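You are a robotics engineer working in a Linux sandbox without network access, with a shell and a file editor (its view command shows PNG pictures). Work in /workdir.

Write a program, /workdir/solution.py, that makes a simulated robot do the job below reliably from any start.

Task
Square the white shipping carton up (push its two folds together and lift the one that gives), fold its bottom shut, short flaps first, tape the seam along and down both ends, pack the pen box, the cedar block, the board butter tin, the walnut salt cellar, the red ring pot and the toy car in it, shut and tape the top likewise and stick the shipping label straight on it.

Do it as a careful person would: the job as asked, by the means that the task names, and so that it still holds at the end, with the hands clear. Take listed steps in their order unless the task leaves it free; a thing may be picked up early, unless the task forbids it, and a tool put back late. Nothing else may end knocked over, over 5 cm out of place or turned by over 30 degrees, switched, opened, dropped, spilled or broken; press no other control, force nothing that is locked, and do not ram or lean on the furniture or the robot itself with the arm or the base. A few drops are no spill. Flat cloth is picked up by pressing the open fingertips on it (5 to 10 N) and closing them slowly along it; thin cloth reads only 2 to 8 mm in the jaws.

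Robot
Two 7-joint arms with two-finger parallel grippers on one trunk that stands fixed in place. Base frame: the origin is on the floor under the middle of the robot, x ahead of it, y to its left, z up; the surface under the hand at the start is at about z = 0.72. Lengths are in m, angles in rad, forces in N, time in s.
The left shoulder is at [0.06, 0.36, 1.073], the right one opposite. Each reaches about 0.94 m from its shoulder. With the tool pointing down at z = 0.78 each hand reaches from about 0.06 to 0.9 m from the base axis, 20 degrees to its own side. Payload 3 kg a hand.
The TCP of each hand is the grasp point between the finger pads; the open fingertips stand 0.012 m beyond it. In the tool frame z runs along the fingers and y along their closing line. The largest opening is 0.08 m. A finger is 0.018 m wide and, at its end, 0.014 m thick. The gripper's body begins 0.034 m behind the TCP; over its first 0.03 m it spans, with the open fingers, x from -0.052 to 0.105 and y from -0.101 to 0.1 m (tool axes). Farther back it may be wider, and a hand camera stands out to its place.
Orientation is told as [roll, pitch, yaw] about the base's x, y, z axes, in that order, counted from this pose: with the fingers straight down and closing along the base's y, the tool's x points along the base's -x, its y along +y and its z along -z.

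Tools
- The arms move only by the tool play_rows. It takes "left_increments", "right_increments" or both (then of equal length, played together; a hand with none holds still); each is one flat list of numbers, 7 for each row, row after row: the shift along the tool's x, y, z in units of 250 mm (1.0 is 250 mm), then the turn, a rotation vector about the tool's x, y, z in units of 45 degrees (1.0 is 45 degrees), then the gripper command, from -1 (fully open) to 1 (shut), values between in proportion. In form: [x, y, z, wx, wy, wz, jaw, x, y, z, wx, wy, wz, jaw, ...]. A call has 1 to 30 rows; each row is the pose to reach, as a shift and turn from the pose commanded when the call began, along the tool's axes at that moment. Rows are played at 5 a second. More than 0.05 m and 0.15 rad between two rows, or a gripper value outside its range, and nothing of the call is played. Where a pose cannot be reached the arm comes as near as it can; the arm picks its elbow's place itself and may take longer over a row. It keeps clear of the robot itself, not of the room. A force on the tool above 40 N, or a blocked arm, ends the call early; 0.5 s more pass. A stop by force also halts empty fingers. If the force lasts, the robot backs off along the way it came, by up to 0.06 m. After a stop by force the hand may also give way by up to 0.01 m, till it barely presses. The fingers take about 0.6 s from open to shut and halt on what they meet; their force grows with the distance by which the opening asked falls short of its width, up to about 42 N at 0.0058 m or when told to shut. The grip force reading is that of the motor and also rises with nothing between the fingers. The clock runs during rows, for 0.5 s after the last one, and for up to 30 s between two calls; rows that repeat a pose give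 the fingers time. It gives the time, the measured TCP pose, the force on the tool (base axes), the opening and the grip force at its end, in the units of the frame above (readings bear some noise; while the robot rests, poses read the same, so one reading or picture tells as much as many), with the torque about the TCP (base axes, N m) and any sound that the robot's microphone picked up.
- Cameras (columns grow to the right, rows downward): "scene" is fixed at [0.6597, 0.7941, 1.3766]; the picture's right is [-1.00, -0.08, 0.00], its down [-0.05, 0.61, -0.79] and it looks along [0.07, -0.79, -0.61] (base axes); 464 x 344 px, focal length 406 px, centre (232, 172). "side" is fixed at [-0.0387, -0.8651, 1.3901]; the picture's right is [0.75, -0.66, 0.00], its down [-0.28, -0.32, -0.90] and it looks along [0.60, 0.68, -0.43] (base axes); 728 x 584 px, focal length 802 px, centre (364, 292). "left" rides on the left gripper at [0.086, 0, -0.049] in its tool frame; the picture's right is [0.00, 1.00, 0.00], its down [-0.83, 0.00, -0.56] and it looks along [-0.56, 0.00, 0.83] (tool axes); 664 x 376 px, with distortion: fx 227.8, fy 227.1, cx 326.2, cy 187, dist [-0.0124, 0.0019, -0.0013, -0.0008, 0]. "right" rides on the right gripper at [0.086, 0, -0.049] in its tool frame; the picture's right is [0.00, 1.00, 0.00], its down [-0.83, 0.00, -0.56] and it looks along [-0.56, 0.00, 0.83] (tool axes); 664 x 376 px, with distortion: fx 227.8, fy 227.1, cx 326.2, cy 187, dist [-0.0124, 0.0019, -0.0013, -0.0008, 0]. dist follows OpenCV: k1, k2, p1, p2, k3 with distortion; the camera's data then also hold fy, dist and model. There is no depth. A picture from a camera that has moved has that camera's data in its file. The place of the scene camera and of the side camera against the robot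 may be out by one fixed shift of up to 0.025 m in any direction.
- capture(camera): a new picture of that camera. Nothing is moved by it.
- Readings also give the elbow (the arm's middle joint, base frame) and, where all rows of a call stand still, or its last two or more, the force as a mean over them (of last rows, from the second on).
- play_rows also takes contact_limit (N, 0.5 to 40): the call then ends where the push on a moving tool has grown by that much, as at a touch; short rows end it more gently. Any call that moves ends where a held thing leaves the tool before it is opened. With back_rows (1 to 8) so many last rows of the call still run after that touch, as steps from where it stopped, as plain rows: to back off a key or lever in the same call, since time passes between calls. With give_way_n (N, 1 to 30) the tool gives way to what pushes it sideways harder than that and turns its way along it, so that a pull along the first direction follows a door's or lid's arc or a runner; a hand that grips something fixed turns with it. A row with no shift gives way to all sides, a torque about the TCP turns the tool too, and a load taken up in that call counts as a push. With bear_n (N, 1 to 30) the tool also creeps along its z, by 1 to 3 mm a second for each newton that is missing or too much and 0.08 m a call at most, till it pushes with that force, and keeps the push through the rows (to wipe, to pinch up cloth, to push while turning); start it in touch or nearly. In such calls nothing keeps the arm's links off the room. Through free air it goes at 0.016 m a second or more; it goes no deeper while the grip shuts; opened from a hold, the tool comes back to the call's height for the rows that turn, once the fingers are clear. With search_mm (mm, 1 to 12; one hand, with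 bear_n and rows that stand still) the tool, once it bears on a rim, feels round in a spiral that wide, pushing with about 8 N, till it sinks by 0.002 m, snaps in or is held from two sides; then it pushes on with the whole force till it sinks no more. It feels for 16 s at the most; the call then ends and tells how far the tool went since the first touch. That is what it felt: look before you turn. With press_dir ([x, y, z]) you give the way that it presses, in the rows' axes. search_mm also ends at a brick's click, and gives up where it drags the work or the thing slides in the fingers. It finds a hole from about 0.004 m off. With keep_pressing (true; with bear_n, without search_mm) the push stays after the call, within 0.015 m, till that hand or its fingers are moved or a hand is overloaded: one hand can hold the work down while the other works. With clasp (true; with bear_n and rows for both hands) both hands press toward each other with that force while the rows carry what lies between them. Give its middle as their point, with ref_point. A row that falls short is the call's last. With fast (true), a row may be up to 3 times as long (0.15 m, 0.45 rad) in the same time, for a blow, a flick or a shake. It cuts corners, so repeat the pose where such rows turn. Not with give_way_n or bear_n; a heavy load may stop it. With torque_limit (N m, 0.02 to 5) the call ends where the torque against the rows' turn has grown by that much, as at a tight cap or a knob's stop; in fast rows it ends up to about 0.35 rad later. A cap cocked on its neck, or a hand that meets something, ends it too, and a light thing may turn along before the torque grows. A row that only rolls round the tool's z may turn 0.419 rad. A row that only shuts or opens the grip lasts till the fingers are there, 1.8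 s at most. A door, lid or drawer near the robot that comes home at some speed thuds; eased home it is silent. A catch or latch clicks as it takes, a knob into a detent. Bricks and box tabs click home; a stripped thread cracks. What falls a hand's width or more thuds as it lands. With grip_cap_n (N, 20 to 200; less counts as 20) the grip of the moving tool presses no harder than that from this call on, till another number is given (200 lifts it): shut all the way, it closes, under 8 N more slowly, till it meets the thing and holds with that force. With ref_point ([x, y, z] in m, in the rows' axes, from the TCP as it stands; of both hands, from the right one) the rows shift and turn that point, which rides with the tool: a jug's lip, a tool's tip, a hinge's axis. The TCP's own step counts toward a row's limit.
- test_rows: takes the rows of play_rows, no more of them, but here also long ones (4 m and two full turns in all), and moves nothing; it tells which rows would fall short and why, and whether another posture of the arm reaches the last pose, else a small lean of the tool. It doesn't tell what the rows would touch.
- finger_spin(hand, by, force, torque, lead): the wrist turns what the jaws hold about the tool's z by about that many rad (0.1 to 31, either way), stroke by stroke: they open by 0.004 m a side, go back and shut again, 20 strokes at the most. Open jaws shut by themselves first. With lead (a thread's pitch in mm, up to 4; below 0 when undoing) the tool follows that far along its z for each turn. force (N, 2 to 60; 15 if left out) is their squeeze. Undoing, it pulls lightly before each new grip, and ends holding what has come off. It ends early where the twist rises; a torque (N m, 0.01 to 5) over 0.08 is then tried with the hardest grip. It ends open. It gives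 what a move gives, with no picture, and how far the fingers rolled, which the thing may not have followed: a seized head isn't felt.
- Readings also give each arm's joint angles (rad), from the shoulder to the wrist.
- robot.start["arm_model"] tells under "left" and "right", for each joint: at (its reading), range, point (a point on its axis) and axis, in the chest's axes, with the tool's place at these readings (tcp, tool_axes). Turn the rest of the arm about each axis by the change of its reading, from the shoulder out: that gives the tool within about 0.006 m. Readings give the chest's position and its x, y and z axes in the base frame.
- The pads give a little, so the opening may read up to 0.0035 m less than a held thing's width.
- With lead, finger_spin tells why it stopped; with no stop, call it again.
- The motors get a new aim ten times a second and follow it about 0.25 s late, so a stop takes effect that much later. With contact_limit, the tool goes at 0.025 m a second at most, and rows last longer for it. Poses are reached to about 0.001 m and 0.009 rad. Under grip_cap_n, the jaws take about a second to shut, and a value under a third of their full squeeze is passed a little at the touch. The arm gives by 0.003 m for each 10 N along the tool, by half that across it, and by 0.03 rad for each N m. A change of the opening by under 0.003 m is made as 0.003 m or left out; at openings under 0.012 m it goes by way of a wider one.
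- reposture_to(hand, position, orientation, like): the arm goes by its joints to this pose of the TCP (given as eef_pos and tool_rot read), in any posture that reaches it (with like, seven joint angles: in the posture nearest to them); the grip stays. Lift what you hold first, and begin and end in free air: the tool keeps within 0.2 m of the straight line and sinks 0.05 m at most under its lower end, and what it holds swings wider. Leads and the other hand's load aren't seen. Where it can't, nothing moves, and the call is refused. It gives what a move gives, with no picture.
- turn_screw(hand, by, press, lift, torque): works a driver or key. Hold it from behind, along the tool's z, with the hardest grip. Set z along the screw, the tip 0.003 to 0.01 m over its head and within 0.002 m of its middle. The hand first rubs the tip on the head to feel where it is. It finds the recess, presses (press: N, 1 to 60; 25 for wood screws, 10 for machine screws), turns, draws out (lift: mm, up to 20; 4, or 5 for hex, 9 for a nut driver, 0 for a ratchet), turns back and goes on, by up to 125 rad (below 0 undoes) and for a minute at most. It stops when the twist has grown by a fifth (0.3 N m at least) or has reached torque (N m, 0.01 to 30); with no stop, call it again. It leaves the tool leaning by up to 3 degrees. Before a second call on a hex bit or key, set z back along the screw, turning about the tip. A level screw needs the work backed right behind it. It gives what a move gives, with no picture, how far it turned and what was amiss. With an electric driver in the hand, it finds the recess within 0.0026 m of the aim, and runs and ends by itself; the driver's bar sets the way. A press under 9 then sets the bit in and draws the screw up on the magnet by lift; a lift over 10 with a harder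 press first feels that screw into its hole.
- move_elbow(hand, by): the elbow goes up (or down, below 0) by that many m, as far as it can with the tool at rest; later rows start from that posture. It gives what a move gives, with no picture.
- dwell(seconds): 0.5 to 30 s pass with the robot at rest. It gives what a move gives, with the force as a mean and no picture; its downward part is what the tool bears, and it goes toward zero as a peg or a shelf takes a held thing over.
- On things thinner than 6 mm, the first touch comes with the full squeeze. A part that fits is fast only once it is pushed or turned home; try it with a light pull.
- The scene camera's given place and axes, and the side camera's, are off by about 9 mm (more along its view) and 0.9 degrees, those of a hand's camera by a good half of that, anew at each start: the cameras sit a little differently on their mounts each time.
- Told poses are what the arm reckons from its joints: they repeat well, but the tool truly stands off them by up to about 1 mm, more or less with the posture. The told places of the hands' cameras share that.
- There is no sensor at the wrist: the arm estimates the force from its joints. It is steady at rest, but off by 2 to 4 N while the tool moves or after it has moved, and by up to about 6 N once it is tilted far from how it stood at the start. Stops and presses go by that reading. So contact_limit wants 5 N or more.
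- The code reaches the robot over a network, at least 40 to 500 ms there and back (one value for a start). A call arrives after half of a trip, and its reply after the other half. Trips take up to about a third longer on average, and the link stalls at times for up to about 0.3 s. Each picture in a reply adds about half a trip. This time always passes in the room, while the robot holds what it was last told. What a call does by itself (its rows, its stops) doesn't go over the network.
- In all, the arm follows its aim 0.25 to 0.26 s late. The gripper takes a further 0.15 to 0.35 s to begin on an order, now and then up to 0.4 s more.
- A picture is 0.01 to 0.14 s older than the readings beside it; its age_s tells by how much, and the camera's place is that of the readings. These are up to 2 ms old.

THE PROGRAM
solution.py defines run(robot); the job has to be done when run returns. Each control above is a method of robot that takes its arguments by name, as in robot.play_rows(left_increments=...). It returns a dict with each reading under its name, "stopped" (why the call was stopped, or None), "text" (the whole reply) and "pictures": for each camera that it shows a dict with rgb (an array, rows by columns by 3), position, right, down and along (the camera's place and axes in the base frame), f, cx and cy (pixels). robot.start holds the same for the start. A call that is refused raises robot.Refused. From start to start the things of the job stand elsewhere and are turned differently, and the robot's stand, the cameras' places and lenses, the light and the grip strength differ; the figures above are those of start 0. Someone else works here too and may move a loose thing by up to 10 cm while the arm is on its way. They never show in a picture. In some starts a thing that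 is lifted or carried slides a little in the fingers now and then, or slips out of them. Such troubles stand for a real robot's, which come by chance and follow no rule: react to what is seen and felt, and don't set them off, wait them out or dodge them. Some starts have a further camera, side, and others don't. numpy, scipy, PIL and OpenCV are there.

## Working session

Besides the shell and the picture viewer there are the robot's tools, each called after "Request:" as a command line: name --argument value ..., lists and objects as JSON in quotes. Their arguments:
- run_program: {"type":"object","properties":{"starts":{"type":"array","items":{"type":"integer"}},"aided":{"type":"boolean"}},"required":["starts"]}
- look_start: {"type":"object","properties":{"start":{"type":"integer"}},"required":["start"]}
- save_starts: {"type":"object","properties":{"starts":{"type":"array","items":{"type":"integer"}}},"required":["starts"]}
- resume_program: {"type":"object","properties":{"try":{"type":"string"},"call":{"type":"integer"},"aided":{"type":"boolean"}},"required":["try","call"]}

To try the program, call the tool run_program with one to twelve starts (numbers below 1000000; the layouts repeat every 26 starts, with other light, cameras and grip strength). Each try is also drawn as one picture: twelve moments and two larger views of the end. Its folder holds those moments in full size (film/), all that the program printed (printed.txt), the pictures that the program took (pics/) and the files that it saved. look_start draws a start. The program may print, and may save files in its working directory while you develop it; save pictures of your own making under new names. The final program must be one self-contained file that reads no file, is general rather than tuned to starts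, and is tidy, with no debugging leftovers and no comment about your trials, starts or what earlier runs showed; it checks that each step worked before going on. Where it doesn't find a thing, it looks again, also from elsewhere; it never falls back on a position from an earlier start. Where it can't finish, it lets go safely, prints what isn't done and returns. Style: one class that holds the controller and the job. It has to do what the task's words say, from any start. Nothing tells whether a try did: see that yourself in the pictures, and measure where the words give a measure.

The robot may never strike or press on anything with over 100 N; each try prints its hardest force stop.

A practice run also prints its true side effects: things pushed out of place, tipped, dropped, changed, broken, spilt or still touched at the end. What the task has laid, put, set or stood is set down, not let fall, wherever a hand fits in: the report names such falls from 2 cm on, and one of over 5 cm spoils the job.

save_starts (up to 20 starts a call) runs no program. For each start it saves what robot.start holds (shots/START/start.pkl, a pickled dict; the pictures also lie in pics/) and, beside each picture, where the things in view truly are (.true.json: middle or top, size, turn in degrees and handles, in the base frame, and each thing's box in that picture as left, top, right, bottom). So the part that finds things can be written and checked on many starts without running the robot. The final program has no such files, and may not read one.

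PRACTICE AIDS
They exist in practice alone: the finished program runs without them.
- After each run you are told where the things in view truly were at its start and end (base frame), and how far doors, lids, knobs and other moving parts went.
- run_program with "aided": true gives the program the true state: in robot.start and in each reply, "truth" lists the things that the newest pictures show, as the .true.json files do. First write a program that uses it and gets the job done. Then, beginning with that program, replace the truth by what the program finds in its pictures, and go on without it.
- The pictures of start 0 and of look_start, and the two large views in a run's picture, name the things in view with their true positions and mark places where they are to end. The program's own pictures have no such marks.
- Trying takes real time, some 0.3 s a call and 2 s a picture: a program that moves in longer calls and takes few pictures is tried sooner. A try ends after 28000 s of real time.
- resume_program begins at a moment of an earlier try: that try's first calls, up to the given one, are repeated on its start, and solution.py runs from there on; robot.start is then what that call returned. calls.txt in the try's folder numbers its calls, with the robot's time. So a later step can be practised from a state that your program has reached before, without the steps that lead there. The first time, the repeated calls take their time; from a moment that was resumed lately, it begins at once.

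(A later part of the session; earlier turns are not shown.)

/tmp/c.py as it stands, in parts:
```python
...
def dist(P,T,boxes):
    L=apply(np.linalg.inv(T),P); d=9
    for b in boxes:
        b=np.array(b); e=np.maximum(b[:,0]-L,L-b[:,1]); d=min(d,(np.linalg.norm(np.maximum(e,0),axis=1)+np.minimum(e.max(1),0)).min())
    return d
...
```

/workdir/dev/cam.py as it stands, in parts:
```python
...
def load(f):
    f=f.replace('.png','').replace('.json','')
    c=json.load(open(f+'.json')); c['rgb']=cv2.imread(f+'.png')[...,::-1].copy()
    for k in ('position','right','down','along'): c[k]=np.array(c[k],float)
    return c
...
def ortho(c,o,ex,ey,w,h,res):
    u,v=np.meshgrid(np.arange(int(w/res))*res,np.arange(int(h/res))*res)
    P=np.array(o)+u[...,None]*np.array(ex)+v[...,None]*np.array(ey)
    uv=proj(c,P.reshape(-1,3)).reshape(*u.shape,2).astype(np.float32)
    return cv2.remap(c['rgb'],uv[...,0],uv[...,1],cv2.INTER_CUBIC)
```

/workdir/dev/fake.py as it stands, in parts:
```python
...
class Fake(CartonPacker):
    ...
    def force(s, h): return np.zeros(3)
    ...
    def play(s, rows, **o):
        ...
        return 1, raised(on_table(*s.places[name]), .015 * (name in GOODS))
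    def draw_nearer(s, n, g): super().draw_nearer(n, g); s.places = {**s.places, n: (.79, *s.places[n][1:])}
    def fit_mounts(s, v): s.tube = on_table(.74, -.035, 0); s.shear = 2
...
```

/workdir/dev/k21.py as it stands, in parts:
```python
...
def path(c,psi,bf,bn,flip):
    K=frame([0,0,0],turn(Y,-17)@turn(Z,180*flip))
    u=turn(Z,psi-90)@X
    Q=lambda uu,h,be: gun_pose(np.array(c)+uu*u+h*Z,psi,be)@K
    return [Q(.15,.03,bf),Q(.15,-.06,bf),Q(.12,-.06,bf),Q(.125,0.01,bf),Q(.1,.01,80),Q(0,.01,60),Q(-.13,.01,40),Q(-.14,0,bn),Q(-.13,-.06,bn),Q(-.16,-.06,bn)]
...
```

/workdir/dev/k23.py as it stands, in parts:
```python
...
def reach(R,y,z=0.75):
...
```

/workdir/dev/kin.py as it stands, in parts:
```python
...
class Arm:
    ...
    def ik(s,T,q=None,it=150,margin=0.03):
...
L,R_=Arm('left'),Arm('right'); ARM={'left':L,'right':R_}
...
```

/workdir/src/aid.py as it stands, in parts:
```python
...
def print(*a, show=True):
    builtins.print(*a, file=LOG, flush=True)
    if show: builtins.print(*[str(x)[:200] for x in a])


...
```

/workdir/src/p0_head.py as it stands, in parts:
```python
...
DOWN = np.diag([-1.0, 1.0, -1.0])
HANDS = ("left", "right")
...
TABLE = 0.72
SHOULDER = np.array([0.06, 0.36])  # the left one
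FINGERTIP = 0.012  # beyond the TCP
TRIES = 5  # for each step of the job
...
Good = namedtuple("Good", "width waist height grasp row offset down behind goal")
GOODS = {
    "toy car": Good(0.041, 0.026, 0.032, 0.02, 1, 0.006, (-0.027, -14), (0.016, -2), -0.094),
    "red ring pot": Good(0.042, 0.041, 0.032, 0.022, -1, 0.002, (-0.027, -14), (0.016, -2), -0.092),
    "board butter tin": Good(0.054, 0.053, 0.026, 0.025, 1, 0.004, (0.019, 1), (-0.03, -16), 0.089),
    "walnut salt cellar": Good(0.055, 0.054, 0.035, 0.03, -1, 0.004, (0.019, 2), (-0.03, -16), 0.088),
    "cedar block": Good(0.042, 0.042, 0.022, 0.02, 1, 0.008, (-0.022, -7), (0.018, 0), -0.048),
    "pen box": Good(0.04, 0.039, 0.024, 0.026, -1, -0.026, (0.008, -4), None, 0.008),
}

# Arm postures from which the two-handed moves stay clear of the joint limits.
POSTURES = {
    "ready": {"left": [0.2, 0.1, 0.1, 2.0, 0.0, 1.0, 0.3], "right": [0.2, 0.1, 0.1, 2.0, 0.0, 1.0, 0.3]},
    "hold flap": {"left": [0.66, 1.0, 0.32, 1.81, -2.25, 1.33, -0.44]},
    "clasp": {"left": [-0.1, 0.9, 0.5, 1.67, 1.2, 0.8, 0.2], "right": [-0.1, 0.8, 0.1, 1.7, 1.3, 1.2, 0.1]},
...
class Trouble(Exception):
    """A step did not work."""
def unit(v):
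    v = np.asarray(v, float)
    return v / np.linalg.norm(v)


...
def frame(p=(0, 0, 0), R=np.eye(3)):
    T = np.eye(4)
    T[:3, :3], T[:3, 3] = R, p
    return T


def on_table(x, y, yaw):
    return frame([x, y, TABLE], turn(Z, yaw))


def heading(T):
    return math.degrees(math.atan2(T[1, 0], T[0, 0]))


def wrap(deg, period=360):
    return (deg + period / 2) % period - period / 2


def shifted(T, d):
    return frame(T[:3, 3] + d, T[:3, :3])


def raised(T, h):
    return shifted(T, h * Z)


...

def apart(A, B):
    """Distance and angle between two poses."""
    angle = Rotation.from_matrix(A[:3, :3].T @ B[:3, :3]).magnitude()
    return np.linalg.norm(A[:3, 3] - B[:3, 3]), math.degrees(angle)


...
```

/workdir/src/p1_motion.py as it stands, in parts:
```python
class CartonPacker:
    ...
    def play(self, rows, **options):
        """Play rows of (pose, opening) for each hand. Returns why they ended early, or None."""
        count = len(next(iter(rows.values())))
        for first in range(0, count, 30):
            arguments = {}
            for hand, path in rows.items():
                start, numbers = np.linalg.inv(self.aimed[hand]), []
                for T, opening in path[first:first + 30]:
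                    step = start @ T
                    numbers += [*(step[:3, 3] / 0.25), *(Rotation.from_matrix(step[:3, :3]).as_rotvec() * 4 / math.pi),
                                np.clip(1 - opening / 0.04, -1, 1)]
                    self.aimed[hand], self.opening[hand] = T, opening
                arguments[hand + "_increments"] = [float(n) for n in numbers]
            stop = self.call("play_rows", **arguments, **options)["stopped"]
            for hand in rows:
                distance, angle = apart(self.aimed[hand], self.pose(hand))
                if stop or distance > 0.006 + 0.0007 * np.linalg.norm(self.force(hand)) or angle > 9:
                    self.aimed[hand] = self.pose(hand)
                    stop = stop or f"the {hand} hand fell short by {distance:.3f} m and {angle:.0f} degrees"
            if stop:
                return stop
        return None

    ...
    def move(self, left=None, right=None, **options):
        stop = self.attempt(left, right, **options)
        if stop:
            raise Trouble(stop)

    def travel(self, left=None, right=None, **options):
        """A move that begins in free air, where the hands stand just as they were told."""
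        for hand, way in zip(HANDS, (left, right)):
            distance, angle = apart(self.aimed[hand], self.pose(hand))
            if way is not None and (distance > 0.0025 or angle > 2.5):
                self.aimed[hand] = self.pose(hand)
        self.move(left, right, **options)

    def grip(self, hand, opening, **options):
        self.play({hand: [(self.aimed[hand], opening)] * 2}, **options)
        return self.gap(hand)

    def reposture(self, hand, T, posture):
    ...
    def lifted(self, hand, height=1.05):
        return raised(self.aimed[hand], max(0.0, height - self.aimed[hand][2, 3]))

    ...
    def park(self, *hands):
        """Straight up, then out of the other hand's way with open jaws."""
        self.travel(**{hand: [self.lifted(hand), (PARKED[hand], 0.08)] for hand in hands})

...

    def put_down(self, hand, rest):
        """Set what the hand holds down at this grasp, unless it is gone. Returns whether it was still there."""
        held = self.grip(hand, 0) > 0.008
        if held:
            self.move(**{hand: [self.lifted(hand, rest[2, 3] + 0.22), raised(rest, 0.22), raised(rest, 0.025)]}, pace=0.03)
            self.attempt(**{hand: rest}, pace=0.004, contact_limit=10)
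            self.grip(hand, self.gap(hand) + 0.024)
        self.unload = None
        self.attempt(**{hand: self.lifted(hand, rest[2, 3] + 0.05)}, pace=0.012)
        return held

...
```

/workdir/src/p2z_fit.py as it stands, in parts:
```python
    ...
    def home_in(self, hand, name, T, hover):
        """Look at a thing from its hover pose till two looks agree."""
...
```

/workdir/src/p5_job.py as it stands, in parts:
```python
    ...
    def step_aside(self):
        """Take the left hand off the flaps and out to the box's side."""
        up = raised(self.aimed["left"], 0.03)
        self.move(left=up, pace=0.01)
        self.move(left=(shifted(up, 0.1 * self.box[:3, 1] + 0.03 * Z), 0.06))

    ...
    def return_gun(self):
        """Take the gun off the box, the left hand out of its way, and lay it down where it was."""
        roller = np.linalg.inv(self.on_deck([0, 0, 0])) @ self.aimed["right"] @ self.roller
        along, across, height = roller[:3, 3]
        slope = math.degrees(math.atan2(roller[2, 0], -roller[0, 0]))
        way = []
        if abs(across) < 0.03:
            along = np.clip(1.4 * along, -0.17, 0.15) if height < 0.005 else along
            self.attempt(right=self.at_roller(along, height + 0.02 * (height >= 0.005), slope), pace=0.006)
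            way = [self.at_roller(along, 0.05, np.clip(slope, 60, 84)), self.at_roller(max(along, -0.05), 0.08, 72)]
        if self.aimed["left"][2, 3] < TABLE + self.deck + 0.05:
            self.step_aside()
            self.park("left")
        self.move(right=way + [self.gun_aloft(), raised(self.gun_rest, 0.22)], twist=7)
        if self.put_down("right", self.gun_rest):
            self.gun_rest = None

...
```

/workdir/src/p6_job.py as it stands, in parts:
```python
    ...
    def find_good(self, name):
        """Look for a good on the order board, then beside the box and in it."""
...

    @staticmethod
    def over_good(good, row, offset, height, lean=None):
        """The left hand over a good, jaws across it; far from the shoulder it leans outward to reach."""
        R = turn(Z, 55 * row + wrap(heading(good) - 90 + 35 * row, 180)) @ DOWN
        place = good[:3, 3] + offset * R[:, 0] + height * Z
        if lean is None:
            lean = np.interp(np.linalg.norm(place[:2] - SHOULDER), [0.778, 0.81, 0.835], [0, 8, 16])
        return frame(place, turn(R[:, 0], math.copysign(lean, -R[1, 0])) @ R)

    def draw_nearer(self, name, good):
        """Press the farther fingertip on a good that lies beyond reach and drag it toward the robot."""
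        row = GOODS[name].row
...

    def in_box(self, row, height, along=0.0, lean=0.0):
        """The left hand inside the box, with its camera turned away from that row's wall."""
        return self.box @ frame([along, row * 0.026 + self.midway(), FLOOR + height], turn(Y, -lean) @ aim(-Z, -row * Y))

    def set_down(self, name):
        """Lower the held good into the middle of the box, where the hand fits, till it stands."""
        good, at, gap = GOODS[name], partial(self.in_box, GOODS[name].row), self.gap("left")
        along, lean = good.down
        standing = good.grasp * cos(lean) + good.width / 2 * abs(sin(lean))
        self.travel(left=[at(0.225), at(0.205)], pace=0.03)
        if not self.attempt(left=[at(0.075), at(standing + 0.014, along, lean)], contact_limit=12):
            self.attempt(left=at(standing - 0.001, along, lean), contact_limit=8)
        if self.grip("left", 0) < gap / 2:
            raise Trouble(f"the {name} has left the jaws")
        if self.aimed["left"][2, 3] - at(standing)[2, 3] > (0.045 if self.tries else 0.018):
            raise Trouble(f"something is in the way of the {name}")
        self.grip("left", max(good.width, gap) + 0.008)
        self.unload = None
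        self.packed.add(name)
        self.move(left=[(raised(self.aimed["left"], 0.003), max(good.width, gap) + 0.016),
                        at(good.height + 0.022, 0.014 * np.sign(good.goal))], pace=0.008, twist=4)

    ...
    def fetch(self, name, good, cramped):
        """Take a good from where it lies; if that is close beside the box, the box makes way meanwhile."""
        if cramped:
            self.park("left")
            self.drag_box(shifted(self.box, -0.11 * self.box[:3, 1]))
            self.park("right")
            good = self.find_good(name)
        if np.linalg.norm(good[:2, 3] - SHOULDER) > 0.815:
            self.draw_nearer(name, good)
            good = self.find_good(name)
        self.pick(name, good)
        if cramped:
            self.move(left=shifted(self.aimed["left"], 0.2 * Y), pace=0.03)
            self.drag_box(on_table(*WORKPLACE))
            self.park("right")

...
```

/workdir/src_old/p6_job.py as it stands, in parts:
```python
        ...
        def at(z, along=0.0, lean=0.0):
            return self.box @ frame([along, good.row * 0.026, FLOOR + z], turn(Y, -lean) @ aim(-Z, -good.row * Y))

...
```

View /workdir/v/m.png

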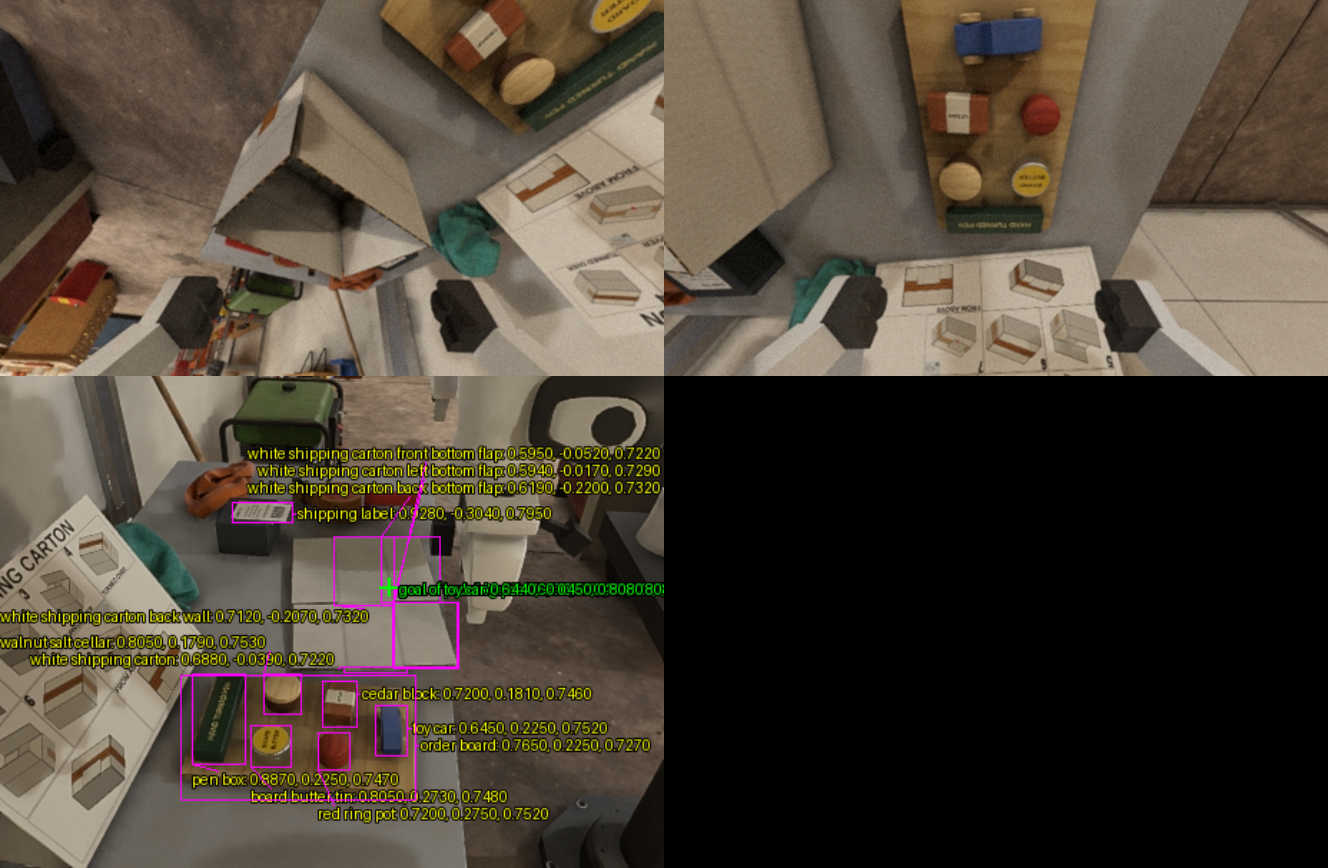

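```bash
cd /workdir/dev && cat base.py | head -30; python3 - <<'E'
import numpy as np, math
from kin import *
import sys
sys.path.insert(0,'/workdir')
import importlib.util
src="".join(open(f'/workdir/src/{f}').read() for f in ['p0_head.py'])
G={}; exec(src,G)
turn=G['turn']; DOWN=G['DOWN']
for z in (.761,.80,.953):
  out=[]
  for lean in (0,8,16,24,32,45):
    lo,hi=.75,1.1
    for _ in range(8):
        x=(lo+hi)/2
        T=G['frame']([x,.25,z],turn([0,1,0],-lean)@turn([0,0,1],90)@DOWN)
        q,(d,a)=L.ik(T,[0.,1.1,0,1.0,0,1.5,1.5],margin=.01)
        if d<.001 and a<.01: lo=x
        else: hi=x
    out.append((lean,round(lo,3),round(math.hypot(lo-.06,.11),3)))
  print(z,out)
E
cd /workdir; sed -n '/^== 15 /,/^== 16 /p' runs/064_start7/log.txt | cut -c1-200 | head -40
```

```text
import math
import numpy as np
import cv2
from scipy.spatial.transform import Rotation as Rot

DOWN = np.diag([-1.0, 1.0, -1.0])
X, Y, Z = np.eye(3)
HANDS = ("left", "right")


def unit(v):
    v = np.asarray(v, float)
    return v / np.linalg.norm(v)


def turn(axis, deg):
    return Rot.from_rotvec(unit(axis) * math.radians(deg)).as_matrix()


def frame(p, R=np.eye(3)):
    T = np.eye(4)
    T[:3, :3], T[:3, 3] = R, p
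    return T


def aim(z, x=None, y=None):
    z = unit(z)
    if x is not None:
        y = unit(np.cross(z, x))
    else:
0.761 [(0, 0.853, 0.8), (8, 0.879, 0.826), (16, 0.9, 0.848), (24, 0.92, 0.867), (32, 0.933, 0.88), (45, 0.944, 0.891)]
0.8 [(0, 0.857, 0.804), (8, 0.884, 0.831), (16, 0.907, 0.854), (24, 0.926, 0.873), (32, 0.943, 0.89), (45, 0.956, 0.903)]
0.953 [(0, 0.855, 0.803), (8, 0.884, 0.831), (16, 0.911, 0.858), (24, 0.936, 0.883), (32, 0.956, 0.903), (45, 0.98, 0.926)]
== 15 pack the pen box call=367 t=680 real=852
[368 683s] pack:1155 | r [0.52,-0.4,1.06] e[0.1,-0.2,0.3] F[-3,0,0] g0.0799 
[369 686s] sight:672 | l [0.718,0.221,0.98] e[-2.2,0.9,-0.3] F[1,-3,0] g0.0799 
[370 686s] look:348 | l [0.718,0.221,0.98] e[-2.3,0.5,-0.4] F[2,-2,1] g0.0799 
   spot pen box 0.87 [0.8877 0.2267 0.735 ] -88.5 ([0.887, 0.225, 0.747], -89.0, 0)
[372 690s] home_in:683 | l [0.809,0.247,0.832] e[-1.4,1.0,0.7] F[1,-1,1] g0.0799 
[373 691s] look:348 | l [0.81,0.247,0.832] e[-1.2,1.0,-0.1] F[2,-2,0] g0.0799 
   spot pen box 0.83 [0.8862 0.2267 0.735 ] -88.5 ([0.887, 0.225, 0.747], -89.0, 0)
[375 692s] draw_nearer:1080 | l [0.848,0.247,0.803] e[-1.0,1.1,1.1] F[1,-1,0] g0.0799 
[376 694s] draw_nearer:1081 | l [0.848,0.247,0.77] e[-1.2,0.9,0.1] F[2,-2,2] g0.0799 
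[377 695s] draw_nearer:1082 | l [0.849,0.246,0.761] e[0.1,0.9,4.2] F[-2,-4,6] g0.0799 
[378 700s] draw_nearer:1084 | l [0.754,0.243,0.761] e[0.9,0.5,3.9] F[4,-1,6] g0.0799 
[379 701s] draw_nearer:1085 | l [0.751,0.244,0.856] e[-1.7,0.3,-0.2] F[3,-2,0] g0.0799 
[380 705s] sight:672 | l [0.719,0.221,0.98] e[-1.1,0.5,-0.3] F[2,-2,1] g0.0799 
[381 705s] look:348 | l [0.719,0.221,0.98] e[-1.1,0.5,-0.3] F[2,-2,1] g0.0799 
   spot pen box 0.86 [0.7917 0.2238 0.735 ] -88.5 ([0.791, 0.222, 0.747], -89.0, 0)
[383 709s] home_in:683 | l [0.792,0.199,0.822] e[-0.5,1.1,1.0] F[1,-1,1] g0.0799 
[384 710s] look:348 | l [0.792,0.199,0.821] e[-0.9,0.9,0.4] F[1,-2,-1] g0.0799 
   spot pen box 0.8 [0.791  0.2125 0.735 ] -88.5 ([0.791, 0.222, 0.747], -89.0, 0)
[386 711s] pick:1092 | l [0.791,0.187,0.796] e[-1.2,0.3,0.4] F[1,-2,0] g0.0799 
[387 713s] pick:1093 | l [0.791,0.188,0.796] e[-0.8,1.3,0.2] F[0,-2,1] g0.0560 
[388 715s] pick:1094 | l [0.791,0.188,0.761] e[-0.7,1.0,0.0] F[1,-3,2] g0.0560 
[389 717s] pick:1095 | l [0.791,0.188,0.761] e[-0.8,0.9,0.1] F[0,-3,3] g0.0391 
[390 718s] pick:1099 | l [0.791,0.188,0.781] e[-0.6,0.9,0.0] F[2,-2,1] g0.0391 
[391 720s] pick:1100 | l [0.79,0.188,0.952] e[-1.5,0.9,-0.5] F[0,-1,-1] g0.0391 
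[392 723s] set_down:1111 | l [0.67,-0.102,0.932] e[-0.8,0.9,-0.3] F[1,-1,0] g0.0391 
[393 730s] set_down:1112 | l [0.678,-0.104,0.769] e[-0.1,0.3,0.2] F[0,-2,1] g0.0389 
[394 731s] set_down:1113 | l [0.678,-0.104,0.753] e[0.3,0.7,-0.5] F[0,-1,0] g0.0389 
[395 732s] set_down:1114 | l [0.678,-0.104,0.754] e[0.4,0.7,-0.1] F[0,-1,0] g0.0389 
[396 734s] set_down:1118 | l [0.678,-0.104,0.754] e[0.4,0.7,-0.0] F[0,-1,1] g0.0479 
[397 735s] set_down:1121 | l [0.684,-0.105,0.773] e[0.2,0.9,-0.5] F[0,-2,-1] g0.0560 
[398 738s] pack:1167 | l [0.67,-0.102,0.977] e[-0.7,0.8,-0.8] F[0,-2,0] g0.0560 
[399 739s] rise:284 | l [0.669,-0.102,1.05] e[-1.6,0.3,0.2] F[1,-1,0] g0.0560 | r [0.52,-0.4,1.06] e[0.2,0.2,0.2] F[-1,2,0] g0.0799 
[400 742s] find_carton:556 | l [0.575,0.082,1.041] e[-1.0,-0.5,-0.5] F[0,-1,0] g0.0799 | r [0.576,-0.237,1.042] e[-0.3,-1.4,0.3] F[-1,2,0] g0.0799 
[401 743s] look:348 | l [0.575,0.083,1.04] e[-1.6,0.5,-0.8] F[1,-2,2] g0.0799 | r [0.576,-0.236,1.041] e[-0.2,-0.4,0.1] F[-2,1,0] g0.0799 
   fit [ 0.6756 -0.0764] [-11.8, 89.9, 0.5, -2.0, -0.0, 0.4] 0.86
   true [ 0.675 -0.077] -12 [0.7, -1.5, -0.4, -0.0] box [0.008,0.01,0.016] y-103.0 t0; block [-0.045,0.033,0.018] y-107.0 t0; tin [0.084,0.028,0.02] y-98.0 t0; cellar [0.087,-0.033,0.026] y-111.0 t0; 
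== 16 fold the top's first short flap call=403 t=743 real=927
```

```bash
cd /workdir && cat dev/cam.py | head -60; ls shots/5 shots/5/pics; ls runs | tail -20
```

```text
import json, numpy as np, cv2
def load(f):
    f=f.replace('.png','').replace('.json','')
    c=json.load(open(f+'.json')); c['rgb']=cv2.imread(f+'.png')[...,::-1].copy()
    for k in ('position','right','down','along'): c[k]=np.array(c[k],float)
    return c
def KD(c):
    return np.array([[c['f'],0,c['cx']],[0,c.get('fy',c['f']),c['cy']],[0,0,1.]]),np.array(c.get('dist',[0,0,0,0,0]),float)
def ray(c,u,v):
    K,D=KD(c); x,y=cv2.undistortPoints(np.array([[[u,v]]],float),K,D)[0,0]
    d=c['along']+x*c['right']+y*c['down']; return d/np.linalg.norm(d)
def proj(c,P):
    K,D=KD(c); P=np.atleast_2d(np.array(P,float))-c['position']
    Q=np.stack([P@c['right'],P@c['down'],P@c['along']],1)
    return cv2.projectPoints(Q,np.zeros(3),np.zeros(3),K,D)[0][:,0]
def onz(c,u,v,z):
    d=ray(c,u,v); return c['position']+d*(z-c['position'][2])/d[2]
def tri(*obs):
    A=np.zeros((3,3)); b=np.zeros(3)
    for c,u,v in obs:
        d=ray(c,u,v); M=np.eye(3)-np.outer(d,d); A+=M; b+=M@c['position']
    P=np.linalg.solve(A,b)
    return P.round(4),[round(float(np.linalg.norm(proj(c,P)[0]-[u,v])),1) for c,u,v in obs]
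def ortho(c,o,ex,ey,w,h,res):
    u,v=np.meshgrid(np.arange(int(w/res))*res,np.arange(int(h/res))*res)
    P=np.array(o)+u[...,None]*np.array(ex)+v[...,None]*np.array(ey)
    uv=proj(c,P.reshape(-1,3)).reshape(*u.shape,2).astype(np.float32)
    return cv2.remap(c['rgb'],uv[...,0],uv[...,1],cv2.INTER_CUBIC)
shots/5:
pics
start.pkl

shots/5/pics:
000_left.json
000_left.png
000_left.true.json
000_right.json
000_right.png
000_right.true.json
000_scene.json
000_scene.png
000_scene.true.json
000_side.json
000_side.png
000_side.true.json
057_start10
057_start2
057_start3
057_start4
057_start5
057_start6
057_start7
057_start8
057_start9
058_start4
059_start4
060_start4
061_start4
062_start4
063_start0
063_start4
063_start7
064_start0
064_start4
064_start7
```

```bash
cd /workdir/dev && python3 - <<'E'
import pickle,glob,cv2,numpy as np
from cam import *
ims=[]
for s in (0,1,3,5,6,8,9,12):
    c=load(f'../shots/{s}/pics/000_scene.png')
    im=np.ascontiguousarray(ortho(c,[1.1,.6,.72],[0,-1,0],[-1,0,0],.6,.65,.002))
    for x,y in [(.78,.39),(.69,.39),(.61,.40)]:
        cv2.circle(im,(int((.6-y)/.002),int((1.1-x)/.002)),14,(255,0,255),1)
    cv2.putText(im,str(s),(5,20),0,.7,(255,255,0),2)
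    ims.append(im)
top=np.vstack([np.hstack(ims[:4]),np.hstack(ims[4:])])
f=[f for f in sorted(glob.glob('../runs/064_start7/view_38[0-9]_left.pkl'))]
print(f)
v=np.hstack([pickle.load(open(x,'rb'))['view'].rgb for x in f[-2:]])
v=cv2.resize(v,(top.shape[1],int(v.shape[0]*top.shape[1]/v.shape[1])))
cv2.imwrite('../v/m.png',np.vstack([top,v])[:,:,::-1])
E
```

```text
['../runs/064_start7/view_382_left.pkl', '../runs/064_start7/view_385_left.pkl']
```

View /workdir/v/m.png

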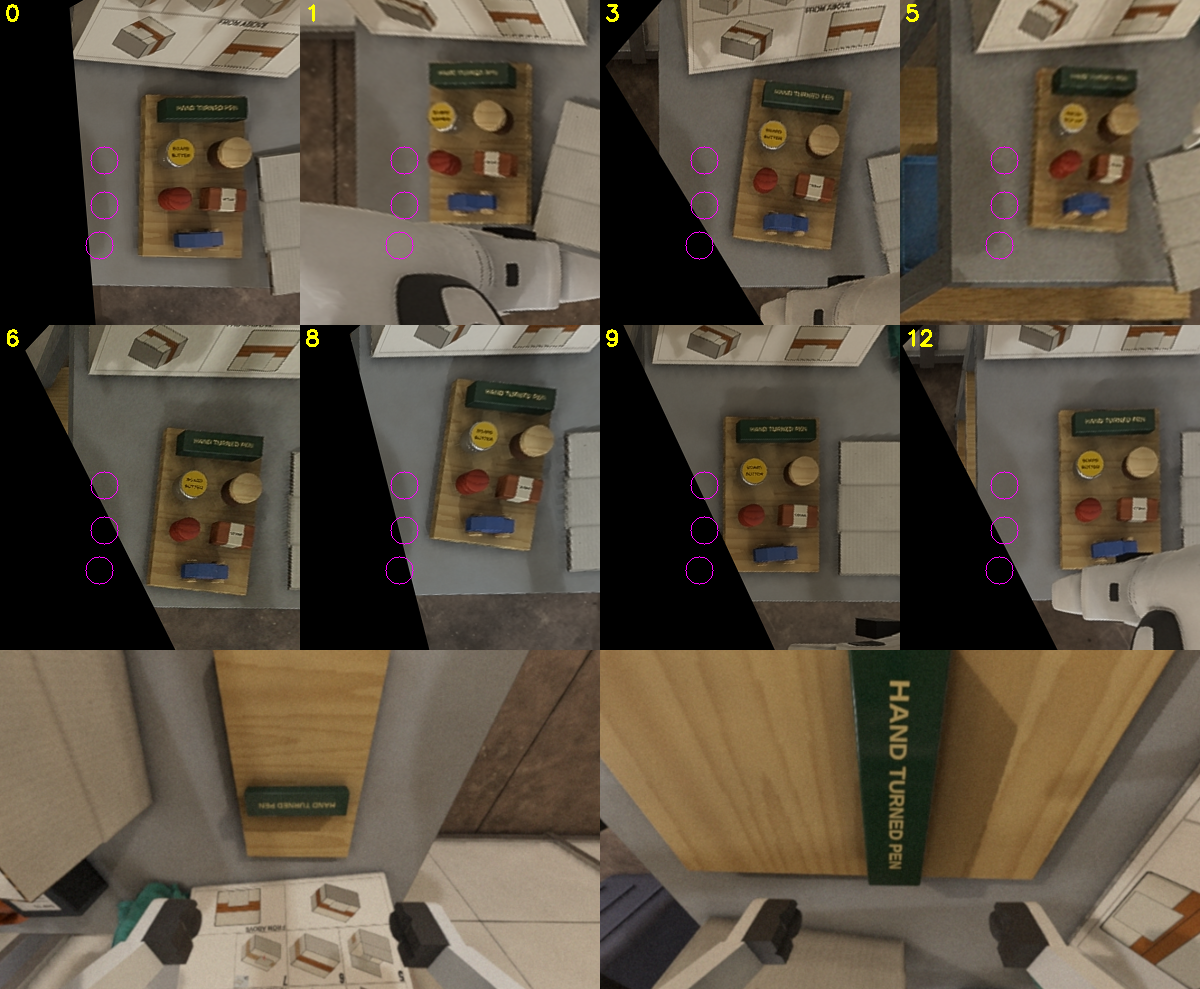

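```bash
cd /workdir && cp -r src src_v2 && python3 - <<'E'
import re
def sub(f, a, b):
    s=open(f).read(); assert s.count(a)==1,(f,a,s.count(a)); open(f,'w').write(s.replace(a,b))
h='src/p0_head.py'
s=open(h).read()
i=s.index('GOODS = {'); j=s.index('# Arm postures')
s=s[:i]+'''GOODS = {
    "pen box": Good(0.04, 0.039, 0.024, 0.026, 1, -0.026, (-0.024, -9), (0.018, 0), -0.094),
    "cedar block": Good(0.042, 0.042, 0.022, 0.02, 1, 0.008, (0.019, 1), (-0.026, -12), 0.094),
    "board butter tin": Good(0.054, 0.053, 0.026, 0.025, 1, 0.004, (0.019, 1), (-0.03, -16), 0.048),
    "walnut salt cellar": Good(0.055, 0.054, 0.035, 0.03, -1, 0.004, (0.019, 2), (-0.03, -16), 0.088),
    "red ring pot": Good(0.042, 0.041, 0.032, 0.022, -1, 0.004, (0.012, -2), None, 0.012),
    "toy car": Good(0.041, 0.026, 0.032, 0.02, 1, 0.006, (-0.026, -12), None, -0.026),
}
REACH = 0.808  # from the shoulder, for taking a good with the hand nearly upright
DRAWN_TO = 0.84  # the x to which a good beyond that is dragged
SPARE_PLACES = [(0.70, 0.39), (0.795, 0.39), (0.605, 0.39)]  # on the table beside the order board

'''+s[j:]
open(h,'w').write(s)

m='src/p1_motion.py'
sub(m,'''            for hand in rows:
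                distance, angle = apart(self.aimed[hand], self.pose(hand))
                if stop or distance > 0.006 + 0.0007 * np.linalg.norm(self.force(hand)) or angle > 9:
                    self.aimed[hand] = self.pose(hand)
                    stop = stop or f"the {hand} hand fell short by {distance:.3f} m and {angle:.0f} degrees"
            if stop:
                return stop
''','''            for hand in rows:
                distance, angle = apart(self.aimed[hand], self.pose(hand))
                if distance > 0.006 + 0.0007 * np.linalg.norm(self.force(hand)) or angle > 9:
                    stop = stop or f"the {hand} hand fell short by {distance:.3f} m and {angle:.0f} degrees"
            if stop:
                self.aimed = {hand: self.pose(hand) for hand in HANDS}
                return stop
''')
sub(m,'''        self.play({hand: [(self.aimed[hand], opening)] * 2}, **options)
        return self.gap(hand)
''','''        """Ask for an opening and wait till the jaws have it or stand still. Returns their gap."""
        for _ in range(4):
            before = self.gap(hand)
            self.play({hand: [(self.aimed[hand], opening)] * 2}, **options)
            if min(abs(self.gap(hand) - opening), abs(self.gap(hand) - before)) < 0.0025:
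                break
        return self.gap(hand)
''')
sub(m,'''    def put_down(self, hand, rest):''','''    def put_down(self, hand, rest, clearance=0.22):''')
sub(m,'''            self.move(**{hand: [self.lifted(hand, rest[2, 3] + 0.22), raised(rest, 0.22), raised(rest, 0.025)]}, pace=0.03)
''','''            over = raised(rest, clearance)
            self.move(**{hand: [self.lifted(hand, over[2, 3]), over, raised(rest, 0.02)]}, pace=0.03)
''')

p='src/p6_job.py'
s=open(p).read()
i=s.index('    def draw_nearer('); j=s.index('    def in_box(')
s=s[:i]+'''    def make_way(self, name, good):
        """Set the goods aside that would be in the way when this one is drawn nearer."""
        places = {other: self.find_good(other) for other in GOODS if other not in self.packed | {name}}
        for other, T in places.items():
            if DRAWN_TO - 0.06 < T[0, 3] < good[0, 3] and abs(T[1, 3] - good[1, 3]) < 0.11:
                spare = max(SPARE_PLACES, key=lambda p: min(0.09, *(math.dist(p, P[:2, 3]) for P in places.values())))
                self.pick(other, T)
                places[other] = on_table(*spare, heading(T))
                if not self.put_down("left", self.over_good(other, places[other]), 0.075):
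                    raise Trouble(f"the {other} has left the jaws")
                self.grip("left", 0.08)

    def draw_nearer(self, name, good):
        """Press the farther fingertip on a good that lies beyond reach and drag it toward the robot."""
        def touch(T):
            lean = np.interp(from_shoulder(T), [0.83, 0.875], [5, 13])
            over = self.over_good(name, raised(T, GOODS[name].height - GOODS[name].grasp), -0.01 * GOODS[name].row, lean)
            pose = shifted(over, -FINGERTIP * over[:3, 2] - 0.04 * over[:3, 1] * np.sign(over[0, 1]))
            return shifted(pose, X * min(0.003, 0.833 - from_shoulder(pose)))

        good = self.home_in("left", name, good, lambda T: shifted(touch(T), [-0.04, 0, 0.08]))
        self.move(left=raised(touch(good), 0.04))
        self.move(left=raised(touch(good), 0.008), contact_limit=10)
        self.move(left=raised(touch(good), -0.005), pace=0.003)
        outward = unit(self.aimed["left"][:3, 1] * self.aimed["left"][0, 1] * [1, 1, 0])
        nearer = shifted(good, min(DRAWN_TO - good[0, 3], REACH - 0.012 - from_shoulder(good)) * outward)
        self.move(left=raised(touch(nearer), -0.005), pace=0.005)
        self.move(left=raised(self.aimed["left"], 0.1))

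    def pick(self, name, good):
        """Take a good and lift it over its neighbours."""
        good = self.home_in("left", name, good, lambda T: raised(self.over_good(name, T, 0), 0.06))
        grasp = self.over_good(name, good)
        self.move(left=raised(grasp, 0.035))
        self.grip("left", GOODS[name].width + 0.016)
        self.move(left=grasp, contact_limit=10)
        gap = self.grip("left", 0, grip_cap_n=20)
        if gap < 0.012 or abs(gap - GOODS[name].waist) > 0.004 * (1 + self.tries) ** 2:
            raise Trouble(f"the jaws missed the {name}")
        self.unload = partial(self.put_down, "left", grasp)
        self.move(left=raised(grasp, 0.02), pace=0.007)
        self.move(left=raised(grasp, 0.06), pace=0.02)

'''+s[j:]
i=s.index('    @staticmethod\n    def over_good('); j=s.index('    def make_way(')
s=s[:i]+'''    @staticmethod
    def over_good(name, T, offset=None, lean=None):
        """The left hand's grasp across a good at T; far from the shoulder it leans outward to reach."""
        good = GOODS[name]
        R = turn(Z, 55 * good.row + wrap(heading(T) - 90 + 35 * good.row, 180)) @ DOWN
        upright = frame(T[:3, 3] + (good.offset if offset is None else offset) * R[:, 0] + good.grasp * Z, R)
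        if lean is None:
            lean = np.interp(from_shoulder(upright), [0.778, 0.81, 0.835], [0, 8, 16])
        return upright @ frame(R=turn(X, math.copysign(lean, -R[1, 0])))

'''+s[j:]
open(p,'w').write(s)
sub(p,'''        self.travel(left=[at(0.225), at(0.205)], pace=0.03)''','''        self.travel(left=[self.lifted("left", at(0.225)[2, 3]), at(0.225), at(0.205)], pace=0.03)''')
sub(p,'''        if np.linalg.norm(good[:2, 3] - SHOULDER) > 0.815:
            self.draw_nearer''','''        if from_shoulder(good) > REACH:
            self.make_way(name, good)
            self.draw_nearer''')
sub(p,'''            self.move(left=shifted(self.aimed["left"], 0.2 * Y), pace=0.03)''','''            self.move(left=[self.lifted("left", 0.95), shifted(self.lifted("left", 0.95), 0.2 * Y)], pace=0.03)''')
sub(h,'''def apart(A, B):''','''def from_shoulder(T):
    """The level distance from the left shoulder."""
    return math.dist(T[:2, 3], (0.06, 0.36))


def apart(A, B):''')
sub(h,'''SHOULDER = np.array([0.06, 0.36])  # the left one
''','')
t='src/p5_job.py'
E
grep -n "SHOULDER" src/*.py; grep -n "step_aside" src/*.py; cat dev/fake.py | head -80
```

```text
src/p5_job.py:13:    def step_aside(self):
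src/p5_job.py:73:        self.step_aside()
src/p5_job.py:104:            self.step_aside()
"""kinematic dry run of the whole job"""
import sys, glob, numpy as np, math
sys.path.insert(0, '/workdir/dev')
import kin
src = "".join(open(f).read() for f in sorted(glob.glob("/workdir/src/p[0-8]*.py")))
M = {}; exec(compile(src, "job", "exec"), M); globals().update({k: v for k, v in M.items() if not k.startswith("__")})
class Fake(CartonPacker):
    def __init__(s):
        s.q = {h: kin.ARM[h].at.copy() for h in HANDS}; s.aimed = {h: kin.ARM[h].fk(s.q[h]) for h in HANDS}
        super().__init__(SimpleNamespace(start={})); s.verbose = True; s.bad = 0
    def pose(s, h): return s.aimed[h]
    def force(s, h): return np.zeros(3)
    def gap(s, h): return max(s.opening[h], getattr(s, "waist", .022) if h == "left" else .022)
    def give(s, h, p=None):
        w = " ".join(s.where())
        if "push_folds" in w: return SIDE[h] * .005 * Y
        if "straddle" in w: return .005 * Z
        if "close_clasp" in w: return -.005 * s.aimed[h][:3, 2]
        if "tape_far" in w: return .005 * X
        if "tape_seam" in w: return .0036 * Z if (np.linalg.inv(s.on_deck([0,0,0])) @ s.aimed[h] @ s.roller)[2,3] < .011 else 0 * Z
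        return -.002 * X
    def where(s):
        import traceback
        return [f"{f.name}:{f.lineno}" for f in traceback.extract_stack() if f.filename == "job" and f.name not in ("attempt", "move", "travel", "run", "achieve", "roll")]
    def play(s, rows, **o):
        s.sounds += "rip"
        for h, path in rows.items():
            A = kin.ARM[h]; worst = 0; mm = 9
            for T, g in path:
                s.q[h], (d, a) = A.ik(T, s.q[h], it=30); w = d + .1 * a
                m = min((s.q[h] - A.lo).min(), (A.hi - s.q[h]).min())
                if w > worst: worst, wq, wp = w, s.q[h].round(2), T[:3, 3].round(3)
                if m < mm: mm, mq = m, s.q[h].round(2)
                s.aimed[h], s.opening[h] = T, g
            if worst > .002:
                s.bad += 1; print("SHORT", h, round(worst, 3), wp, wq, s.where())
            elif s.verbose and (mm < .1 or mq[3] < .6): print("tight", h, mq, s.where())
    def reposture(s, h, T, p):
        s.q[h], (d, a) = kin.ARM[h].ik(T, POSTURES[p][h]); s.aimed[h] = T
        if d + .1 * a > .002: print("REPOSTURE SHORT", h, d, a, s.where())
    def capture(s, h): return None
    places = {'pen box': (.929, .218, -93), 'cedar block': (.759, .184, -97), 'board butter tin': (.85, .271, -94), 'walnut salt cellar': (.844, .177, -94), 'red ring pot': (.765, .278, -94), 'toy car': (.687, .233, -90),
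              'tape gun': (.737, -.467, 0), 'shipping label': (.924, -.32, -90)}
    def spot(s, v, name, *a):
        if name in GOODS: s.waist = GOODS[name].waist
        return 1, raised(on_table(*s.places[name]), .015 * (name in GOODS))
    def draw_nearer(s, n, g): super().draw_nearer(n, g); s.places = {**s.places, n: (.79, *s.places[n][1:])}
    def fit_mounts(s, v): s.tube = on_table(.74, -.035, 0); s.shear = 2
    def see_box(s, *a): pass
    see_tube = see_box
    def coverage(s, *a): return np.ones(3)
    def is_labelled(s): return s.tries > 1
    def achieve(s, what, *a): print("==", what); return super().achieve(what, *a)
if __name__ == "__main__":
    Fake().run()
```

```bash
cd /workdir && python3 - <<'E'
def sub(f, a, b):
    s=open(f).read(); assert s.count(a)==1,(f,a,s.count(a)); open(f,'w').write(s.replace(a,b))
sub('src/p5_job.py','''        if self.aimed["left"][2, 3] < TABLE + self.deck + 0.05:
            self.step_aside()
            self.park("left")
''','''        if way and along < 0.08 and self.aimed["left"][2, 3] < TABLE + self.deck + 0.05:
            self.step_aside()
        self.park("left")
''')
sub('dev/fake.py',"(.79, *s.places[n][1:])","(.84, *s.places[n][1:])")
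sub('dev/fake.py',"    def draw_nearer(","""    def pick(s, n, g): s.waist = GOODS[n].waist; s.held = n; super().pick(n, g)
    def put_down(s, h, rest, *a):
        if a: s.places = {**s.places, s.held: (*rest[:2, 3], -90)}; print("aside", s.held, rest[:3, 3])
        return super().put_down(h, rest, *a)
    def draw_nearer(""")
E
cd dev && python3 fake.py 2>&1 | sed -n '/pack the pen/,/first short/p' | cut -c1-200
```

```text
== pack the pen box
aside board butter tin [0.69972097 0.38600974 0.745     ]
SHORT left 0.251 [0.844 0.177 0.825] [ 0.84  1.58 -1.44  1.02  1.53  1.32  2.05] ['pack:1189', 'fetch:1168', 'make_way:1090', 'pick:1115', 'home_in:696']
SHORT left 0.251 [0.844 0.177 0.825] [ 0.84  1.58 -1.44  1.02  1.54  1.32  2.05] ['pack:1189', 'fetch:1168', 'make_way:1090', 'pick:1115', 'home_in:698', 'look:361']
SHORT left 0.251 [0.844 0.181 0.8  ] [ 0.82  1.61 -1.42  1.    1.54  1.29  2.05] ['pack:1189', 'fetch:1168', 'make_way:1090', 'pick:1117']
SHORT left 0.251 [0.844 0.181 0.8  ] [ 0.82  1.61 -1.41  1.    1.54  1.29  2.05] ['pack:1189', 'fetch:1168', 'make_way:1090', 'pick:1118', 'grip:279']
SHORT left 0.253 [0.844 0.181 0.765] [ 0.8   1.64 -1.38  0.97  1.54  1.24  2.05] ['pack:1189', 'fetch:1168', 'make_way:1090', 'pick:1119']
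SHORT left 0.253 [0.844 0.181 0.765] [ 0.8   1.64 -1.37  0.96  1.54  1.23  2.05] ['pack:1189', 'fetch:1168', 'make_way:1090', 'pick:1120', 'grip:279']
SHORT left 0.253 [0.844 0.181 0.765] [ 0.8   1.64 -1.37  0.96  1.53  1.23  2.05] ['pack:1189', 'fetch:1168', 'make_way:1090', 'pick:1120', 'grip:279']
SHORT left 0.252 [0.844 0.181 0.772] [ 0.8   1.63 -1.37  0.97  1.53  1.24  2.05] ['pack:1189', 'fetch:1168', 'make_way:1090', 'pick:1124']
SHORT left 0.251 [0.844 0.181 0.805] [ 0.82  1.6  -1.41  1.    1.53  1.29  2.05] ['pack:1189', 'fetch:1168', 'make_way:1090', 'pick:1125']
aside walnut salt cellar [0.79527903 0.39399026 0.75      ]
SHORT left 0.25 [0.844 0.181 0.825] [ 0.83  1.58 -1.44  1.02  1.54  1.33  2.05] ['pack:1189', 'fetch:1168', 'make_way:1092', 'put_down:312', 'grip:279']
SHORT left 0.25 [0.844 0.181 0.825] [ 0.83  1.58 -1.44  1.02  1.54  1.33  2.05] ['pack:1189', 'fetch:1168', 'make_way:1092', 'put_down:315']
SHORT left 0.209 [0.795 0.394 0.75 ] [ 0.7   1.61 -1.34  1.26  1.54  1.32  2.05] ['pack:1189', 'fetch:1168', 'make_way:1092', 'put_down:316']
SHORT left 0.209 [0.795 0.394 0.75 ] [ 0.7   1.61 -1.34  1.26  1.54  1.32  2.05] ['pack:1189', 'fetch:1168', 'make_way:1092', 'put_down:317', 'grip:279']
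SHORT left 0.209 [0.795 0.394 0.76 ] [ 0.71  1.6  -1.35  1.27  1.54  1.34  2.05] ['pack:1189', 'fetch:1168', 'make_way:1092', 'put_down:319']
SHORT left 0.208 [0.795 0.394 0.8  ] [ 0.73  1.58 -1.42  1.3   1.54  1.41  2.05] ['pack:1189', 'fetch:1168', 'make_way:1094', 'grip:279']
SHORT left 0.196 [0.797 0.387 0.802] [ 0.74  1.58 -1.43  1.3   1.53  1.41  2.05] ['pack:1189', 'fetch:1169', 'draw_nearer:1104', 'home_in:696']
== pack the cedar block
== pack the board butter tin
== pack the walnut salt cellar
== pack the red ring pot
== pack the toy car
== fold the top's first short flap
```

```bash
cd /workdir && cat dev/vis.py | head -40
```

```text
import sys, glob, pickle, numpy as np, cv2, math, time
src = "".join(open(f).read() for f in sorted(glob.glob("/workdir/src/p[0-8]*.py")))
M = {}; exec(compile(src, "job", "exec"), M); globals().update({k: v for k, v in M.items() if not k.startswith("__")})
np.set_printoptions(suppress=True, precision=4, linewidth=170)
def rundir(r): return glob.glob(f"/workdir/runs/{r}*")[0] if isinstance(r, str) else glob.glob(f"/workdir/runs/{r:03d}_*")[0]
def loadrun(r):
    d = rundir(r); out = [pickle.load(open(f, "rb")) for f in sorted(glob.glob(d + "/**/view_*.pkl", recursive=True))]
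    st = max(glob.glob(d + "/**/state_*.pkl", recursive=True), key=lambda f: pickle.load(open(f, "rb"))["calls"])
    job = CartonPacker.__new__(CartonPacker); job.__dict__.update(pickle.load(open(st, "rb")))
    for o in out:
        o["view"].pose = o["view"].told @ job.correction[o["view"].hand]
        r_, g_, b_ = np.log(o["view"].rgb.astype(np.float32) + 12).transpose(2, 0, 1); o["view"].tones = np.dstack([(r_ + g_ + b_) / 3, r_ - g_, g_ - b_])
        o["view"].slopes = {}; o["view"].clear = job.clear_part(o["view"].K, o["view"].rgb.shape[:2])
        o["T"] = {t["name"].replace("white shipping carton", "C"): t for t in o["truth"] or []}
    return job, out
def pj(v, P):
    Q = (np.asarray(P, float) - v.pose[:3, 3]) @ v.pose[:3, :3]
    return (Q / Q[..., 2:]) @ v.K.T[:, :2]
def show(ims, w=2, f="/workdir/v/m.png"):
    H = max(i.shape[0] for i in ims); W = max(i.shape[1] for i in ims)
    ims = [np.pad(i if i.ndim == 3 else np.dstack([i] * 3), ((0, H - i.shape[0]), (0, W - i.shape[1]), (0, 0))) for i in ims]
    while len(ims) % w: ims.append(ims[0] * 0)
    cv2.imwrite(f, np.clip(np.vstack([np.hstack(ims[i:i + w]) for i in range(0, len(ims), w)]), 0, 255).astype(np.uint8)[..., ::-1])
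def ortho(v, z, x0, x1, y0, y1, res):
    xs, ys = np.meshgrid(np.arange(x1, x0, -res), np.arange(y1, y0, -res), indexing="ij")
    uv = pj(v, np.dstack([xs, ys, xs * 0 + z])).astype(np.float32)
    return cv2.remap(v.rgb, uv[..., 0], uv[..., 1], cv2.INTER_CUBIC), (lambda P: np.stack([(y1 - np.asarray(P)[..., 1]) / res, (x1 - np.asarray(P)[..., 0]) / res], -1))
def poly(im, uv, col=(0, 255, 0), closed=True):
    cv2.polylines(im, [np.round(np.asarray(uv) * 16).astype(np.int32)], closed, col, 1, cv2.LINE_AA, 4)
def outline(t, top=True):
    c = np.array(t["centre"]); a, b, h = t["size"]; R = turn(Z, t["yaw"])
    if abs(a - b) < 1e-4: P = np.array([[cos(k), sin(k), 0] for k in range(0, 360, 10)]) * a / 2
    else: P = np.array([[1, 1, 0], [1, -1, 0], [-1, -1, 0], [-1, 1, 0]]) * [a / 2, b / 2, 0]
    return c + P @ R.T + Z * h / 2 * (1 if top else -1)
def draw(job, v, outline, p, scale=1, snap=True):
    im = cv2.resize((v.rgb * (0.6 + 0.4 * v.clear[..., None]) * 1.3).clip(0, 255).astype(np.uint8), None, fx=scale, fy=scale, interpolation=cv2.INTER_CUBIC)
    e = job.snap(v, outline, p, 2); uv = job.project(v, outline(p, v.pose[:3, 3])[0][e[0]]); m = job.misses(v, outline, p, e)
    for q, w, d in zip(uv, e[3], m):
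        cv2.circle(im, tuple(np.round(((q + .5) * scale - .5) * 16).astype(int).tolist()), 16, (0, 255, 0) if w > .4 and abs(d) < w else (255, 0, 0), -1, cv2.LINE_AA, 4)
    return im
```

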